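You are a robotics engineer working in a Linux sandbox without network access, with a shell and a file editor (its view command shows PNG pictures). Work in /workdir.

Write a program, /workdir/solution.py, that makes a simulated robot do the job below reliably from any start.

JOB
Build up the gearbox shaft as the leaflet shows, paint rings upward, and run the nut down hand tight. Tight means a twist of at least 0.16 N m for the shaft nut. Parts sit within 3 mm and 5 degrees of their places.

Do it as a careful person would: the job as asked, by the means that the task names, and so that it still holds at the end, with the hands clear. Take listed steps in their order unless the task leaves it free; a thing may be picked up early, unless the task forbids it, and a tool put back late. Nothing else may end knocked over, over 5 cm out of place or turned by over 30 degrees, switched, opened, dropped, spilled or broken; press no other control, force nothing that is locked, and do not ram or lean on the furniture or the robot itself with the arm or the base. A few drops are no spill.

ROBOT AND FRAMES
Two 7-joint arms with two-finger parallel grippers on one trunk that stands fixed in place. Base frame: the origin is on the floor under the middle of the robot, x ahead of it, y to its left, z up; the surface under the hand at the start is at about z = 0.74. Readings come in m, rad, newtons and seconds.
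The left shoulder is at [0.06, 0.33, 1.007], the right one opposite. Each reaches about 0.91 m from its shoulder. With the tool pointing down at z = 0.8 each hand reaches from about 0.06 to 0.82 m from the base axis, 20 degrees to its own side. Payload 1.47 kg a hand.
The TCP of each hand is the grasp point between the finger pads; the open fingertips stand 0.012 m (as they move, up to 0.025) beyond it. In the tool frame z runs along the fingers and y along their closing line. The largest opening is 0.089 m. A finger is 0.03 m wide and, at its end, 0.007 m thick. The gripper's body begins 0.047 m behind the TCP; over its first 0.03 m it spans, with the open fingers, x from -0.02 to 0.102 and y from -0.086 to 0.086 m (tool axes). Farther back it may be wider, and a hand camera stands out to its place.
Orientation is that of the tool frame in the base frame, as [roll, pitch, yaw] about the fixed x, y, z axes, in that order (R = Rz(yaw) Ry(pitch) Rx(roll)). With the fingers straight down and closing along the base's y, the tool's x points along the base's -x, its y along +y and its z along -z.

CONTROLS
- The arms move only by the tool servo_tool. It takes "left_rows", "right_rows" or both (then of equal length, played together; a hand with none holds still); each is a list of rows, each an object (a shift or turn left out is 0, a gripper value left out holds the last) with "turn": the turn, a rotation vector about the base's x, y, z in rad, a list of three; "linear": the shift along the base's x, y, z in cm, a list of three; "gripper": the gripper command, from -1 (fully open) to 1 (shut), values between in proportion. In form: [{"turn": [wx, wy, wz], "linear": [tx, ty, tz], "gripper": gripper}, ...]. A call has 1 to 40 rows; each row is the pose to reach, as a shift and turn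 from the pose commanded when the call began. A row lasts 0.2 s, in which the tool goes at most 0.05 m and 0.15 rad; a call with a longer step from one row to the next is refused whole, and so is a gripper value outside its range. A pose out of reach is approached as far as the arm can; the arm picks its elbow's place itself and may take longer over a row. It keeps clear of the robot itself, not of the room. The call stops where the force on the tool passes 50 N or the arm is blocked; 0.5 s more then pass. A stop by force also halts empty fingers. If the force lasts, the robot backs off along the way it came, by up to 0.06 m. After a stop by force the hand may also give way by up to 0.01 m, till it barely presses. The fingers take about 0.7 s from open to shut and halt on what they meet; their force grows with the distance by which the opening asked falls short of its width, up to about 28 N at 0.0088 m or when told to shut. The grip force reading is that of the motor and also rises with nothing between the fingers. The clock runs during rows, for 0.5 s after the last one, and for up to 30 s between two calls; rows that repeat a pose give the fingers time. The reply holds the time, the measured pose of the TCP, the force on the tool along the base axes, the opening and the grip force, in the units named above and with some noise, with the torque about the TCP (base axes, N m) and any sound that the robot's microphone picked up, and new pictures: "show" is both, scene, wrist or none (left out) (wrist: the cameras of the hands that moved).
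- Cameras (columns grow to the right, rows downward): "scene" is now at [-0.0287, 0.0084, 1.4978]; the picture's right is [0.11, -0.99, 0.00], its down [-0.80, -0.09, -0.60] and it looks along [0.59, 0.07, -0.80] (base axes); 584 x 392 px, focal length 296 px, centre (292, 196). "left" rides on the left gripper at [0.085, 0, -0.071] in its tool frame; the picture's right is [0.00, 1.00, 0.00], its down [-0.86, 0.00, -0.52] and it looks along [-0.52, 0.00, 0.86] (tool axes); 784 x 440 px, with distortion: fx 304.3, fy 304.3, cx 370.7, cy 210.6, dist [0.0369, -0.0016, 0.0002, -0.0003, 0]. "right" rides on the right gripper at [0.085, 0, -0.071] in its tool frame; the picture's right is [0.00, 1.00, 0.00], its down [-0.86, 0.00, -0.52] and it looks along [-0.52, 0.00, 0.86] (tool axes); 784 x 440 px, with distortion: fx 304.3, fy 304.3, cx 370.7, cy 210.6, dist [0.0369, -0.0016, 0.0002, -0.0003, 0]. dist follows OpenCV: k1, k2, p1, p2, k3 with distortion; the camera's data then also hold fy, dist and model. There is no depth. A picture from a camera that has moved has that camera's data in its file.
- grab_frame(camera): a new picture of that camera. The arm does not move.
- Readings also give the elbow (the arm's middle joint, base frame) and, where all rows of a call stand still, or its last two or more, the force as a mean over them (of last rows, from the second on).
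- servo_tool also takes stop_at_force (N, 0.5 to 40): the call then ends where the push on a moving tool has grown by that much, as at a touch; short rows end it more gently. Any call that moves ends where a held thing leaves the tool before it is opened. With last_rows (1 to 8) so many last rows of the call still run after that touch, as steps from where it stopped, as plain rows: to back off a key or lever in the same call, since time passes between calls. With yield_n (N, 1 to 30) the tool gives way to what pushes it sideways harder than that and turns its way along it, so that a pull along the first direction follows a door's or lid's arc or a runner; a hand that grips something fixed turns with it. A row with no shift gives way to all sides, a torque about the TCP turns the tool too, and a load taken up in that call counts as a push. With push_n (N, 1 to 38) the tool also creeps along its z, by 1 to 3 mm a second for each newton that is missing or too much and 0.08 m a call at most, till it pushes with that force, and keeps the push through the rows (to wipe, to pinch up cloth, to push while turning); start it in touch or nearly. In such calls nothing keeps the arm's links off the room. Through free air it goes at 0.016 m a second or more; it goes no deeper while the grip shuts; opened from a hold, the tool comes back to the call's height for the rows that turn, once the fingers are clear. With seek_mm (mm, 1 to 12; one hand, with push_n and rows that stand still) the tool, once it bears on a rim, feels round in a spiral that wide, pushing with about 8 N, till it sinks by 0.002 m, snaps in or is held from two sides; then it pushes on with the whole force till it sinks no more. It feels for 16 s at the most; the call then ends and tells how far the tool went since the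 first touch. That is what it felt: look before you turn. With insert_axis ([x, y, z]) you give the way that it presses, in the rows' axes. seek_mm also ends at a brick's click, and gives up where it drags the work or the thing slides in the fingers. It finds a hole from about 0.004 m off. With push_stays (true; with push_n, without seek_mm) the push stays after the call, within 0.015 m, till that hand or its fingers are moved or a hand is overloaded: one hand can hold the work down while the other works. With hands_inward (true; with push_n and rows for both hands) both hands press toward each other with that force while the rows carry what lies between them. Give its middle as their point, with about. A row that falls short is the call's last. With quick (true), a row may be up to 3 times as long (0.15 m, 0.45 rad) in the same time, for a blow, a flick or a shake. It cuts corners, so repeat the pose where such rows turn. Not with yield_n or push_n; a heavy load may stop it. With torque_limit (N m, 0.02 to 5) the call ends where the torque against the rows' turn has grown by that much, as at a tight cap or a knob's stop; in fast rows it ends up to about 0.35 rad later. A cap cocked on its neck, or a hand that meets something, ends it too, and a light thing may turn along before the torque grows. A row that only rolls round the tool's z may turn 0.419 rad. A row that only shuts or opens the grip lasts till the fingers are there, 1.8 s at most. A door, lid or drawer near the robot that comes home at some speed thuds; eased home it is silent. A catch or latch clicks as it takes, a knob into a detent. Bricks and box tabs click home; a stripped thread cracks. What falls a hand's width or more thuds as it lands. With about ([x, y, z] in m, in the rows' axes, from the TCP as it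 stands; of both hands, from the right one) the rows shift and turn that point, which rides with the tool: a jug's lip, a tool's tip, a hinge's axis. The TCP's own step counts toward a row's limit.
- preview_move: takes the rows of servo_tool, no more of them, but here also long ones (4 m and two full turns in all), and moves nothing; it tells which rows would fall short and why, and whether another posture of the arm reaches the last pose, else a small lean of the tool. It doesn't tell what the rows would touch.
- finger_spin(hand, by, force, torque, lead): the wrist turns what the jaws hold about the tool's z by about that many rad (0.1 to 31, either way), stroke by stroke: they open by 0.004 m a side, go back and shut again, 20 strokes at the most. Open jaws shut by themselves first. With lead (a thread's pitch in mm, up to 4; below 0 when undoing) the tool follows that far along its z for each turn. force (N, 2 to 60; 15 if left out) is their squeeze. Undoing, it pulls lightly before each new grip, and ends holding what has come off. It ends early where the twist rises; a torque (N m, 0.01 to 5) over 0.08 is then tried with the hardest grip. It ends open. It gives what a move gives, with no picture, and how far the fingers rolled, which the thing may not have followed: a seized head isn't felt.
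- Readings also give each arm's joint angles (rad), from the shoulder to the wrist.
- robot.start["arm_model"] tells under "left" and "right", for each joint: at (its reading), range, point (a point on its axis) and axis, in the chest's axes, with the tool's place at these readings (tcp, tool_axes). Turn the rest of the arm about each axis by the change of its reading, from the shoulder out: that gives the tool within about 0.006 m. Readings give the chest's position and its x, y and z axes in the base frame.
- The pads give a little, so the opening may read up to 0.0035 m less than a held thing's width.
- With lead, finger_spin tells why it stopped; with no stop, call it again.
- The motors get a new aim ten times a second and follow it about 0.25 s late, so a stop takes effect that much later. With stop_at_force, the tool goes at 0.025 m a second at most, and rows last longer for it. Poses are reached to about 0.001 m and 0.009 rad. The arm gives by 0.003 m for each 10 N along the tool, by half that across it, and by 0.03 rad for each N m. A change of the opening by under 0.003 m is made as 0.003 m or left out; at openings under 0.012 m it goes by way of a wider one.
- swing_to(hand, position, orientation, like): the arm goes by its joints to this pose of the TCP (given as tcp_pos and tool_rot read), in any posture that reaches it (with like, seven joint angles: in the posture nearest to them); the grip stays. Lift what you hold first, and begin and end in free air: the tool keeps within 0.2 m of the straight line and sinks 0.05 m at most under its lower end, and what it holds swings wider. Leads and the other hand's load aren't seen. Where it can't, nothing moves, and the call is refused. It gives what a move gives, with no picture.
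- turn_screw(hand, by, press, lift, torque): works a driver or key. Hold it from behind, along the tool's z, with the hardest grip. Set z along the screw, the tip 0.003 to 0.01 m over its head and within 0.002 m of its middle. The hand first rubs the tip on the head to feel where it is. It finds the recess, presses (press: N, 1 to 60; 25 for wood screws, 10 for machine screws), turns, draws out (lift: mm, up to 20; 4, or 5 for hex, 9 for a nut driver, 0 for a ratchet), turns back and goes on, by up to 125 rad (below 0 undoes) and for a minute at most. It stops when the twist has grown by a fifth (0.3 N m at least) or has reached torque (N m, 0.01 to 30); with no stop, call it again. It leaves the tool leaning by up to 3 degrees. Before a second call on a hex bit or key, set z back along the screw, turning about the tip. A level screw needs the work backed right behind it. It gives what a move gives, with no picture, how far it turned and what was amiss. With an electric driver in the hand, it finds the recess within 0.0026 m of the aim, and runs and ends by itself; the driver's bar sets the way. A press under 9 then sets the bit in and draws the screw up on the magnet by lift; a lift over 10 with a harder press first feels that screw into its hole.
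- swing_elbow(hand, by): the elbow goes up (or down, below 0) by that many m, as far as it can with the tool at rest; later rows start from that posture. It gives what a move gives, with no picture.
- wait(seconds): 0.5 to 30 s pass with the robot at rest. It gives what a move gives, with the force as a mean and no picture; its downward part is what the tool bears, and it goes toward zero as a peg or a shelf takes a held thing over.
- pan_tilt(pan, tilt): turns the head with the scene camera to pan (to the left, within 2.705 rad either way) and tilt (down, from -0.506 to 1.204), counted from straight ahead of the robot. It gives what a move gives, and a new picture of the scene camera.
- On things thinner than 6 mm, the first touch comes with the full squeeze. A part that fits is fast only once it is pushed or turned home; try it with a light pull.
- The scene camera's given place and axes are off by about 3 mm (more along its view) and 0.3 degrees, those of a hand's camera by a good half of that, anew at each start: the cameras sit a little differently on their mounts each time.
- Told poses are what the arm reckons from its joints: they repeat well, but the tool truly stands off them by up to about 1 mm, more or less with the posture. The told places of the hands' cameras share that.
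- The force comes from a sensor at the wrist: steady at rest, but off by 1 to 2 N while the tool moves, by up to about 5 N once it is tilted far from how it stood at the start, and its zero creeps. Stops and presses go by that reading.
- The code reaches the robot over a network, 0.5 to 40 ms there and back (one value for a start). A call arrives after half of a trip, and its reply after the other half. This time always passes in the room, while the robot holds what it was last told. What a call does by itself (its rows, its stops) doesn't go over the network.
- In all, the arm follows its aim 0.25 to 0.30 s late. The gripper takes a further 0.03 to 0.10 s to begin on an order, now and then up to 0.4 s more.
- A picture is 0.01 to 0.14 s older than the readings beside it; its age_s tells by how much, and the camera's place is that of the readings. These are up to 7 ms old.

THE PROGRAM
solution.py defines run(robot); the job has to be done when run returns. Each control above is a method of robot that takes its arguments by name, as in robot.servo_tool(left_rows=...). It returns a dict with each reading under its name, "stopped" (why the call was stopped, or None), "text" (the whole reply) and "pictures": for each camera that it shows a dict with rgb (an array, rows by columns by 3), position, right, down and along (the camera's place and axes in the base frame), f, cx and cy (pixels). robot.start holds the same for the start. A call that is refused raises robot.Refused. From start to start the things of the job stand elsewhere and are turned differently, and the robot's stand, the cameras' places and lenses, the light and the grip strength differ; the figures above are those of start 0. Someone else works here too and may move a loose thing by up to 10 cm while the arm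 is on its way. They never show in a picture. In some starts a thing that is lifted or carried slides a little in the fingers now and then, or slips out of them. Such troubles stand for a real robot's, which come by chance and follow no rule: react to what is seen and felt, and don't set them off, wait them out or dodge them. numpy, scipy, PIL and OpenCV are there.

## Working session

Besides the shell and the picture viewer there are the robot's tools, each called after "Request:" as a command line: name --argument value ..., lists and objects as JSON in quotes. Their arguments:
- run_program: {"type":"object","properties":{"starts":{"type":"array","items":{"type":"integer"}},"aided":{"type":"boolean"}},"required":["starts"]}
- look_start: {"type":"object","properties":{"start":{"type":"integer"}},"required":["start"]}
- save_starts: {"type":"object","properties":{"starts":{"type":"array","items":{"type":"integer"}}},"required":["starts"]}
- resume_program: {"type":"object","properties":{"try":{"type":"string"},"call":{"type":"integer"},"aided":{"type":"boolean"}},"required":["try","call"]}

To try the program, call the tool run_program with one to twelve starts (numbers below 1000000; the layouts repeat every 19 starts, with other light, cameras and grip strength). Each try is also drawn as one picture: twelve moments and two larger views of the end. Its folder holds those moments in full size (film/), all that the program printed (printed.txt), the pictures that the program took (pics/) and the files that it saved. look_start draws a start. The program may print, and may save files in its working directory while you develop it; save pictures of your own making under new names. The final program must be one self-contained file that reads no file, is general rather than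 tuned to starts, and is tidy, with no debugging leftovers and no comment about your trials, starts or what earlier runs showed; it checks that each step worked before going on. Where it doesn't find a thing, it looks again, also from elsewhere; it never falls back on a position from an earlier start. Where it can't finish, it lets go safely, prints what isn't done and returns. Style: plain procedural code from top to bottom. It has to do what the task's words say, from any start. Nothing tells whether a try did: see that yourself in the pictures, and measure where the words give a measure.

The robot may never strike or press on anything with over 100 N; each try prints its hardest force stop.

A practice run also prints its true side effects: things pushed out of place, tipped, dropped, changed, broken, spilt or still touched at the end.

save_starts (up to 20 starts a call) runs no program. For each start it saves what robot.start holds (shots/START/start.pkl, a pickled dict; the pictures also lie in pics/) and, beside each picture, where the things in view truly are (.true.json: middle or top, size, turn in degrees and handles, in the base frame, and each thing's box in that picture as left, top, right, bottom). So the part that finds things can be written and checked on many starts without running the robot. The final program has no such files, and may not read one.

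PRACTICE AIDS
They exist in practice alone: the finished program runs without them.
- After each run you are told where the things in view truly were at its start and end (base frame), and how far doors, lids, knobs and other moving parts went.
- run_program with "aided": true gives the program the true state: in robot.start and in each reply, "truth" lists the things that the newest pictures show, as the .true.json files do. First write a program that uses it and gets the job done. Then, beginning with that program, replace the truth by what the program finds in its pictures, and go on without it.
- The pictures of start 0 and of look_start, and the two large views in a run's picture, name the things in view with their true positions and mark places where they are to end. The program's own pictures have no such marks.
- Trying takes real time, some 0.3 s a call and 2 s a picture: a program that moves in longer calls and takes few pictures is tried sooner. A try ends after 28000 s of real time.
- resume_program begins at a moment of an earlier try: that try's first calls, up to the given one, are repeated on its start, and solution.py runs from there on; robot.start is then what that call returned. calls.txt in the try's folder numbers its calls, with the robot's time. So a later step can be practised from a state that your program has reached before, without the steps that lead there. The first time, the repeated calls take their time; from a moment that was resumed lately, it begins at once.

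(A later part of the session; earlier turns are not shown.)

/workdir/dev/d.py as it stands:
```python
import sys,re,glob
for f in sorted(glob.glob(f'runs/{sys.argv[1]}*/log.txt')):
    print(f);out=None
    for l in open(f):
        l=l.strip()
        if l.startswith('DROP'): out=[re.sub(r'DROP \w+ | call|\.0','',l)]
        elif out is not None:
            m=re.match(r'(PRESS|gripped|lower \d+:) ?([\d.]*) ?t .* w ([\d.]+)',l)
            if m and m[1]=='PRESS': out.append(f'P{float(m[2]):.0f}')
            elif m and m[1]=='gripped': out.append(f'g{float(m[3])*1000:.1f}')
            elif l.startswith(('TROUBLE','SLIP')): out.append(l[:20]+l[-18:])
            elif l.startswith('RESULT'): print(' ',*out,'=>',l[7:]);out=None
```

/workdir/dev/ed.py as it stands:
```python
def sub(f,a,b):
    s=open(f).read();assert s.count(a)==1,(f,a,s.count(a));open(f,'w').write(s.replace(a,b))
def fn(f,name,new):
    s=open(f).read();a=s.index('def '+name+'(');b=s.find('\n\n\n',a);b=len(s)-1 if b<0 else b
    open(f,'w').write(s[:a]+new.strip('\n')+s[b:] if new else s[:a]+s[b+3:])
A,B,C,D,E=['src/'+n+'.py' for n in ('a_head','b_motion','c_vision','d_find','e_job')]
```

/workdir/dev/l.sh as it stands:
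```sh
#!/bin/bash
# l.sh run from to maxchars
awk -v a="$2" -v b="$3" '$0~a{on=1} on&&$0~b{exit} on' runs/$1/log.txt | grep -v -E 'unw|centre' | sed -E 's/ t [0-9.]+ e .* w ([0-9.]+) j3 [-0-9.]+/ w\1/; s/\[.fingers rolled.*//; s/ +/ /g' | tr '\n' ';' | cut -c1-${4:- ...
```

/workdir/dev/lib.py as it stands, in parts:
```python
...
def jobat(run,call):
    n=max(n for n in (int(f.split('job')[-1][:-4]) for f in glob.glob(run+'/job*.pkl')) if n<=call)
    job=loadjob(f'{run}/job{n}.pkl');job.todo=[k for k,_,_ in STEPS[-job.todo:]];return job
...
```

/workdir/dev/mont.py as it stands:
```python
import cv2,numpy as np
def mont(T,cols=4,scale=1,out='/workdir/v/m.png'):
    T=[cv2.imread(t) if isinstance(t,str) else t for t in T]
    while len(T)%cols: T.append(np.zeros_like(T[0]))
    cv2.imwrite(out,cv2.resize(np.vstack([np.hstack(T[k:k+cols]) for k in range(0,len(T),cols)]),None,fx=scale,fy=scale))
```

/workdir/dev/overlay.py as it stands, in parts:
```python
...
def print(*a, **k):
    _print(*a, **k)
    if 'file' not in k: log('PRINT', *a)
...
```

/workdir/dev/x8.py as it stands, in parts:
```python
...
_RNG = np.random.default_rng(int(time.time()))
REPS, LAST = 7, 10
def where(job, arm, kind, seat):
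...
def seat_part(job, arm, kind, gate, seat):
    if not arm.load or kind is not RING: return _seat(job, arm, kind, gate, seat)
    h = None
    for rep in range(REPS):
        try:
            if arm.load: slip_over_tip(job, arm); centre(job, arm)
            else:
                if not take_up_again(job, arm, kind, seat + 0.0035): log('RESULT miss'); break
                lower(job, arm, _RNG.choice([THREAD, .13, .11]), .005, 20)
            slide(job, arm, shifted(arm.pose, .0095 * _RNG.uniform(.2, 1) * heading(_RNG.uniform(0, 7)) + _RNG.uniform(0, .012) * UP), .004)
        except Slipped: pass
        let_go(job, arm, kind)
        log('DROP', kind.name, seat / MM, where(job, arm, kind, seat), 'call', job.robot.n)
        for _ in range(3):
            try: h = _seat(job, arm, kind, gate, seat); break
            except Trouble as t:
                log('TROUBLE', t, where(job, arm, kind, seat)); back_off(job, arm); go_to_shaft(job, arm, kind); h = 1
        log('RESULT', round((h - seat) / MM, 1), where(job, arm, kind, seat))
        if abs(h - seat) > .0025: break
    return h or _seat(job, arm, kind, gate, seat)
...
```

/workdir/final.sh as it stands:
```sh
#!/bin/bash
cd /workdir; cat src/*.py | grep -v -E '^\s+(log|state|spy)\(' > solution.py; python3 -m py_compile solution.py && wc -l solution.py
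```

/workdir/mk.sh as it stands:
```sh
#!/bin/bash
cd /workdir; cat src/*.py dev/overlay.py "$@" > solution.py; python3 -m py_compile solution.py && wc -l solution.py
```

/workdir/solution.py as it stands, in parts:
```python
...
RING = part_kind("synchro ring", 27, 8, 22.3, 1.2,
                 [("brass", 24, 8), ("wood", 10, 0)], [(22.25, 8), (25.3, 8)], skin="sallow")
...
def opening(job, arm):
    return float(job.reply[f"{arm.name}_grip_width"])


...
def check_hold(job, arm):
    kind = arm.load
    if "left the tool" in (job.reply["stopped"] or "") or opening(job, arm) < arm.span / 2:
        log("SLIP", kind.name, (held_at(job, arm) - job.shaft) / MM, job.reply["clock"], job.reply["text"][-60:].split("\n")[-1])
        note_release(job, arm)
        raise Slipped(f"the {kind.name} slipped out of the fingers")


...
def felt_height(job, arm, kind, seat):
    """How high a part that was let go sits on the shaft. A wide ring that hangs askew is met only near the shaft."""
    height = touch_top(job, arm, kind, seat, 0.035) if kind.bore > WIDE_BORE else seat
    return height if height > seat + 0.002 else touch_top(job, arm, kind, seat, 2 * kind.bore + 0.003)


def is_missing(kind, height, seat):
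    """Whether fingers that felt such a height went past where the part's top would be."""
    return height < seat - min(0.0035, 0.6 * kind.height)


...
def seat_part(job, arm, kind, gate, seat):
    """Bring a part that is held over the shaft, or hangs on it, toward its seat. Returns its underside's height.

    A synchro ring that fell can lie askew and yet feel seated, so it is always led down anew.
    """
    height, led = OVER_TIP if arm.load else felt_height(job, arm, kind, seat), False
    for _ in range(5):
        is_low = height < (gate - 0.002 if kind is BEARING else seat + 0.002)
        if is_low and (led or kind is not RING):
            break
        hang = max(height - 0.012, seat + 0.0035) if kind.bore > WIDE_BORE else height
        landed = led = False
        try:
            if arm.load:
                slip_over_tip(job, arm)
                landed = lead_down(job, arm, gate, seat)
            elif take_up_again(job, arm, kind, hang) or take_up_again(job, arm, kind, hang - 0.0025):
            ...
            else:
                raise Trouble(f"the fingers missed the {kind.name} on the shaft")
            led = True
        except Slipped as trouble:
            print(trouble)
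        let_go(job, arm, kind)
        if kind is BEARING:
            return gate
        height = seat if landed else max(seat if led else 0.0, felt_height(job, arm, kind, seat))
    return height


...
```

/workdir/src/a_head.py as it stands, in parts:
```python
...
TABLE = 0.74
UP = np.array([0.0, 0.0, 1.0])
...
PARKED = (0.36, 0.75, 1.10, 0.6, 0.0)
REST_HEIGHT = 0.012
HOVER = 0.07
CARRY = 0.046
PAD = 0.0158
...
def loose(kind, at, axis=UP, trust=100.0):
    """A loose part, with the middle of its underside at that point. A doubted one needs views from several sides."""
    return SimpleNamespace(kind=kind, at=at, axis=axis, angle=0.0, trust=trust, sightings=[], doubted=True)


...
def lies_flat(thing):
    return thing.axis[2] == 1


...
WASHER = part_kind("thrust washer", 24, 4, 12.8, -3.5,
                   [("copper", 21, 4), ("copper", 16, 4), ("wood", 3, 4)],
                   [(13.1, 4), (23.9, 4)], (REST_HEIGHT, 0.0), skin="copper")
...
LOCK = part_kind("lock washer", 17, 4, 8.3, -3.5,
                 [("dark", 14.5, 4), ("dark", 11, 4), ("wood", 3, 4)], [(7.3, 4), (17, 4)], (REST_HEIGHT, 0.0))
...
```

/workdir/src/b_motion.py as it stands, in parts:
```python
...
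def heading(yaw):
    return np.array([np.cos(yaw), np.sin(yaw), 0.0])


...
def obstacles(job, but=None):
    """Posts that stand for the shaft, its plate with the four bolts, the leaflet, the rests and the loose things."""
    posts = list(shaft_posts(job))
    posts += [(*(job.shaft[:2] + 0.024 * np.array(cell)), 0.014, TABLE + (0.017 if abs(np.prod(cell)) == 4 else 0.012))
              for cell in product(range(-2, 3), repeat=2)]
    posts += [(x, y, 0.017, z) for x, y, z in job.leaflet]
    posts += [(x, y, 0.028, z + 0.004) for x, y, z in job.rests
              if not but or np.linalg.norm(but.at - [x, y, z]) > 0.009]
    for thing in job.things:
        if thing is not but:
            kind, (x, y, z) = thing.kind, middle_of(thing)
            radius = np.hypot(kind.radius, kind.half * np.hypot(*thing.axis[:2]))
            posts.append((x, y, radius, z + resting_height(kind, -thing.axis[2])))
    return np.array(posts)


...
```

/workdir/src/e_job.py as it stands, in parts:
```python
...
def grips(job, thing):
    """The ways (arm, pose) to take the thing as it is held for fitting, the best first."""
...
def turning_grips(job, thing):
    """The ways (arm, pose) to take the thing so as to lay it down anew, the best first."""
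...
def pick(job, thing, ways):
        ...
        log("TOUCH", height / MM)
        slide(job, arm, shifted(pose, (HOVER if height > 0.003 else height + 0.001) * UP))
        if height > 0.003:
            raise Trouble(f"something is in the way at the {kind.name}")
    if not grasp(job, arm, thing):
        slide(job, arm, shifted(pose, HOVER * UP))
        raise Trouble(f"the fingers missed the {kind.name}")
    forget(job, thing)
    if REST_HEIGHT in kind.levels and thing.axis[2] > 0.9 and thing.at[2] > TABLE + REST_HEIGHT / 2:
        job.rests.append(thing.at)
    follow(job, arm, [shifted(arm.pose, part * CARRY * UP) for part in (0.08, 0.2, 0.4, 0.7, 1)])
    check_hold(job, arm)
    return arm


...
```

Request:
run_program --starts '[15,3,8,12]' --aided true

```text
start 15: the program did not end by itself; ended at 567 s after 336 calls; force stops 0; side effects: none; picture: runs/042_start15/film.png
truly, at the start (base frame, m): thrust washer middle [0.361, 0.151, 0.754], turned -89.0 degrees; needle bearing middle [0.588, -0.099, 0.754], turned -99.0 degrees; red-ringed gear middle [0.522, 0.474, 0.754], turned -14.0 degrees; brass synchro ring middle [0.369, -0.385, 0.744], turned 54.0 degrees; synchro hub middle [0.345, 0.234, 0.746], turned -66.0 degrees; shift sleeve middle [0.324, -0.057, 0.752], turned 165.0 degrees; brass synchro ring middle [0.412, 0.495, 0.744], turned 30.0 degrees; needle bearing middle [0.517, 0.191, 0.754], turned -59.0 degrees; yellow-ringed gear middle [0.461, -0.249, 0.754], turned -81.0 degrees; thrust washer middle [0.303, -0.152, 0.754], turned -76.0 degrees; green-ringed gear middle [0.544, 0.328, 0.749], turned -132.0 degrees; spacer tube middle [0.559, -0.158, 0.748], turned 66.0 degrees; blue-ringed gear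 middle [0.616, -0.008, 0.749], turned 160.0 degrees; ball bearing middle [0.357, 0.347, 0.747], turned -117.0 degrees; white-ringed gear middle [0.336, 0.067, 0.749], turned -137.0 degrees; dark lock washer middle [0.37, -0.291, 0.754], turned -75.0 degrees
truly, at the end (base frame, m): thrust washer middle [0.485, 0.0, 0.792], turned 112.0 degrees; needle bearing middle [0.588, -0.099, 0.754], turned -99.0 degrees; red-ringed gear middle [0.522, 0.474, 0.754], turned -14.0 degrees; brass synchro ring middle [0.369, -0.385, 0.744], turned 54.0 degrees; synchro hub middle [0.345, 0.234, 0.746], turned -66.0 degrees; shift sleeve middle [0.324, -0.057, 0.752], turned 165.0 degrees; brass synchro ring middle [0.412, 0.495, 0.744], turned 30.0 degrees; needle bearing middle [0.517, 0.191, 0.754], turned -59.0 degrees; yellow-ringed gear middle [0.461, -0.249, 0.754], turned -81.0 degrees; thrust washer middle [0.485, 0.0, 0.788], turned -41.0 degrees; green-ringed gear middle [0.544, 0.328, 0.749], turned -132.0 degrees; spacer tube middle [0.559, -0.158, 0.748], turned 66.0 degrees; blue-ringed gear middle [0.616, -0.008, 0.749], turned 160.0 degrees; ball bearing middle [0.357, 0.347, 0.747], turned -117.0 degrees; white-ringed gear middle [0.336, 0.067, 0.749], turned -137.0 degrees; dark lock washer middle [0.485, 0.0, 0.949], turned 110.0 degrees
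cut; not fitted: needle bearing, red gear, synchro

start 3: the program did not end by itself; ended at 627 s after 366 calls; force stops 0; side effects: none; picture: runs/042_start3/film.png
truly, at the start (base frame, m): thrust washer middle [0.464, 0.147, 0.754], turned -96.0 degrees; needle bearing middle [0.377, -0.095, 0.754], turned 175.0 degrees; red-ringed gear middle [0.742, 0.383, 0.754], turned -30.0 degrees; brass synchro ring middle [0.609, -0.114, 0.744], turned -21.0 degrees; synchro hub middle [0.649, 0.27, 0.746], turned -173.0 degrees; shift sleeve middle [0.717, -0.183, 0.752], turned -36.0 degrees; brass synchro ring middle [0.568, 0.114, 0.744], turned 111.0 degrees; needle bearing middle [0.668, 0.118, 0.754], turned -171.0 degrees; yellow-ringed gear middle [0.685, -0.287, 0.754], turned 8.0 degrees; thrust washer middle [0.45, -0.124, 0.754], turned -73.0 degrees; green-ringed gear middle [0.458, 0.23, 0.749], turned -178.0 degrees; spacer tube middle [0.475, -0.334, 0.748], turned 147.0 degrees; blue-ringed gear middle [0.565, -0.235, 0.749], turned -114.0 degrees; ball bearing middle [0.555, 0.433, 0.747], turned -143.0 degrees; white-ringed gear middle [0.42, -0.018, 0.749], turned -62.0 degrees; dark lock washer middle [0.458, -0.212, 0.754], turned -78.0 degrees
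truly, at the end (base frame, m): thrust washer middle [0.585, 0.0, 0.792], turned 134.0 degrees; needle bearing middle [0.377, -0.095, 0.754], turned 175.0 degrees; red-ringed gear middle [0.742, 0.383, 0.754], turned -30.0 degrees; brass synchro ring middle [0.609, -0.114, 0.744], turned -21.0 degrees; synchro hub middle [0.649, 0.27, 0.746], turned -173.0 degrees; shift sleeve middle [0.717, -0.183, 0.752], turned -36.0 degrees; brass synchro ring middle [0.568, 0.114, 0.744], turned 111.0 degrees; needle bearing middle [0.668, 0.118, 0.754], turned -171.0 degrees; yellow-ringed gear middle [0.685, -0.287, 0.754], turned 8.0 degrees; thrust washer middle [0.585, 0.001, 0.788], turned -70.0 degrees; green-ringed gear middle [0.458, 0.23, 0.749], turned -178.0 degrees; spacer tube middle [0.475, -0.334, 0.748], turned 147.0 degrees; blue-ringed gear middle [0.565, -0.235, 0.749], turned -114.0 degrees; ball bearing middle [0.555, 0.433, 0.747], turned -143.0 degrees; white-ringed gear middle [0.42, -0.018, 0.749], turned -62.0 degrees; dark lock washer middle [0.585, 0.0, 0.949], turned 90.0 degrees
cut; not fitted: needle bearing, red gear, synchro

start 8: the program did not end by itself; ended at 674 s after 375 calls; force stops 0; side effects: none; picture: runs/042_start8/film.png
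truly, at the start (base frame, m): thrust washer middle [0.53, 0.1, 0.754], turned -83.0 degrees; needle bearing middle [0.788, 0.046, 0.754], turned 76.0 degrees; red-ringed gear middle [0.575, 0.235, 0.754], turned -85.0 degrees; brass synchro ring middle [0.618, -0.477, 0.744], turned 80.0 degrees; synchro hub middle [0.769, -0.036, 0.746], turned 6.0 degrees; shift sleeve middle [0.506, -0.102, 0.752], turned -120.0 degrees; brass synchro ring middle [0.479, 0.322, 0.744], turned 113.0 degrees; needle bearing middle [0.648, 0.105, 0.754], turned -21.0 degrees; yellow-ringed gear middle [0.617, -0.305, 0.754], turned -28.0 degrees; thrust washer middle [0.599, -0.202, 0.754], turned -64.0 degrees; green-ringed gear middle [0.762, 0.128, 0.749], turned 60.0 degrees; spacer tube middle [0.502, -0.46, 0.748], turned 8.0 degrees; blue-ringed gear middle [0.724, -0.208, 0.749], turned -3.0 degrees; ball bearing middle [0.721, 0.254, 0.747], turned 71.0 degrees; white-ringed gear middle [0.455, 0.222, 0.749], turned -15.0 degrees; dark lock washer middle [0.464, -0.224, 0.754], turned -113.0 degrees
truly, at the end (base frame, m): thrust washer middle [0.635, -0.05, 0.788], turned -102.0 degrees; needle bearing middle [0.788, 0.046, 0.754], turned 76.0 degrees; red-ringed gear middle [0.575, 0.235, 0.754], turned -85.0 degrees; brass synchro ring middle [0.618, -0.477, 0.744], turned 80.0 degrees; synchro hub middle [0.769, -0.036, 0.746], turned 6.0 degrees; shift sleeve middle [0.506, -0.102, 0.752], turned -120.0 degrees; brass synchro ring middle [0.479, 0.322, 0.744], turned 113.0 degrees; needle bearing middle [0.648, 0.105, 0.754], turned -21.0 degrees; yellow-ringed gear middle [0.617, -0.305, 0.754], turned -28.0 degrees; thrust washer middle [0.635, -0.05, 0.792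], turned -16.0 degrees; green-ringed gear middle [0.762, 0.128, 0.749], turned 60.0 degrees; spacer tube middle [0.502, -0.46, 0.748], turned 8.0 degrees; blue-ringed gear middle [0.724, -0.208, 0.749], turned -3.0 degrees; ball bearing middle [0.721, 0.254, 0.747], turned 71.0 degrees; white-ringed gear middle [0.455, 0.222, 0.749], turned -15.0 degrees; dark lock washer middle [0.635, -0.05, 0.949], turned -59.0 degrees
cut; not fitted: needle bearing, red gear, synchro

start 12: the program did not end by itself; ended at 1522 s after 787 calls; force stops 0; side effects: none; picture: runs/042_start12/film.png
truly, at the start (base frame, m): thrust washer middle [0.501, 0.065, 0.754], turned -59.0 degrees; needle bearing middle [0.554, -0.433, 0.754], turned 164.0 degrees; red-ringed gear middle [0.54, 0.177, 0.754], turned 164.0 degrees; brass synchro ring middle [0.474, -0.438, 0.744], turned 31.0 degrees; synchro hub middle [0.726, -0.11, 0.746], turned 90.0 degrees; shift sleeve middle [0.533, -0.593, 0.752], turned 149.0 degrees; brass synchro ring middle [0.403, 0.211, 0.744], turned 172.0 degrees; needle bearing middle [0.462, -0.15, 0.754], turned 79.0 degrees; yellow-ringed gear middle [0.672, -0.394, 0.754], turned 3.0 degrees; thrust washer middle [0.516, -0.273, 0.754], turned -76.0 degrees; green-ringed gear middle [0.701, 0.089, 0.749], turned -40.0 degrees; spacer tube middle [0.439, -0.226, 0.748], turned 13.0 degrees; blue-ringed gear middle [0.613, -0.268, 0.749], turned 59.0 degrees; ball bearing middle [0.602, 0.306, 0.747], turned -169.0 degrees; white-ringed gear middle [0.717, 0.21, 0.749], turned 172.0 degrees; dark lock washer middle [0.425, -0.309, 0.754], turned -101.0 degrees
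truly, at the end (base frame, m): thrust washer middle [0.585, -0.1, 0.792], turned -73.0 degrees; needle bearing middle [0.554, -0.433, 0.754], turned 164.0 degrees; red-ringed gear middle [0.54, 0.177, 0.754], turned 164.0 degrees; brass synchro ring middle [0.474, -0.438, 0.744], turned 31.0 degrees; synchro hub middle [0.726, -0.11, 0.746], turned 90.0 degrees; shift sleeve middle [0.533, -0.593, 0.752], turned 149.0 degrees; brass synchro ring middle [0.403, 0.211, 0.744], turned 172.0 degrees; needle bearing middle [0.462, -0.15, 0.754], turned 79.0 degrees; yellow-ringed gear middle [0.672, -0.394, 0.754], turned 3.0 degrees; green-ringed gear middle [0.701, 0.089, 0.749], turned -40.0 degrees; spacer tube middle [0.439, -0.226, 0.748], turned 13.0 degrees; blue-ringed gear middle [0.613, -0.268, 0.749], turned 59.0 degrees; ball bearing middle [0.602, 0.306, 0.747], turned -169.0 degrees; white-ringed gear middle [0.717, 0.21, 0.749], turned 172.0 degrees; dark lock washer middle [0.413, -0.308, 0.754], turned -83.0 degrees; shaft nut middle [0.399, -0.054, 0.747], turned 37.0 degrees
practice cut; not fitted: lock washer, needle bear
```

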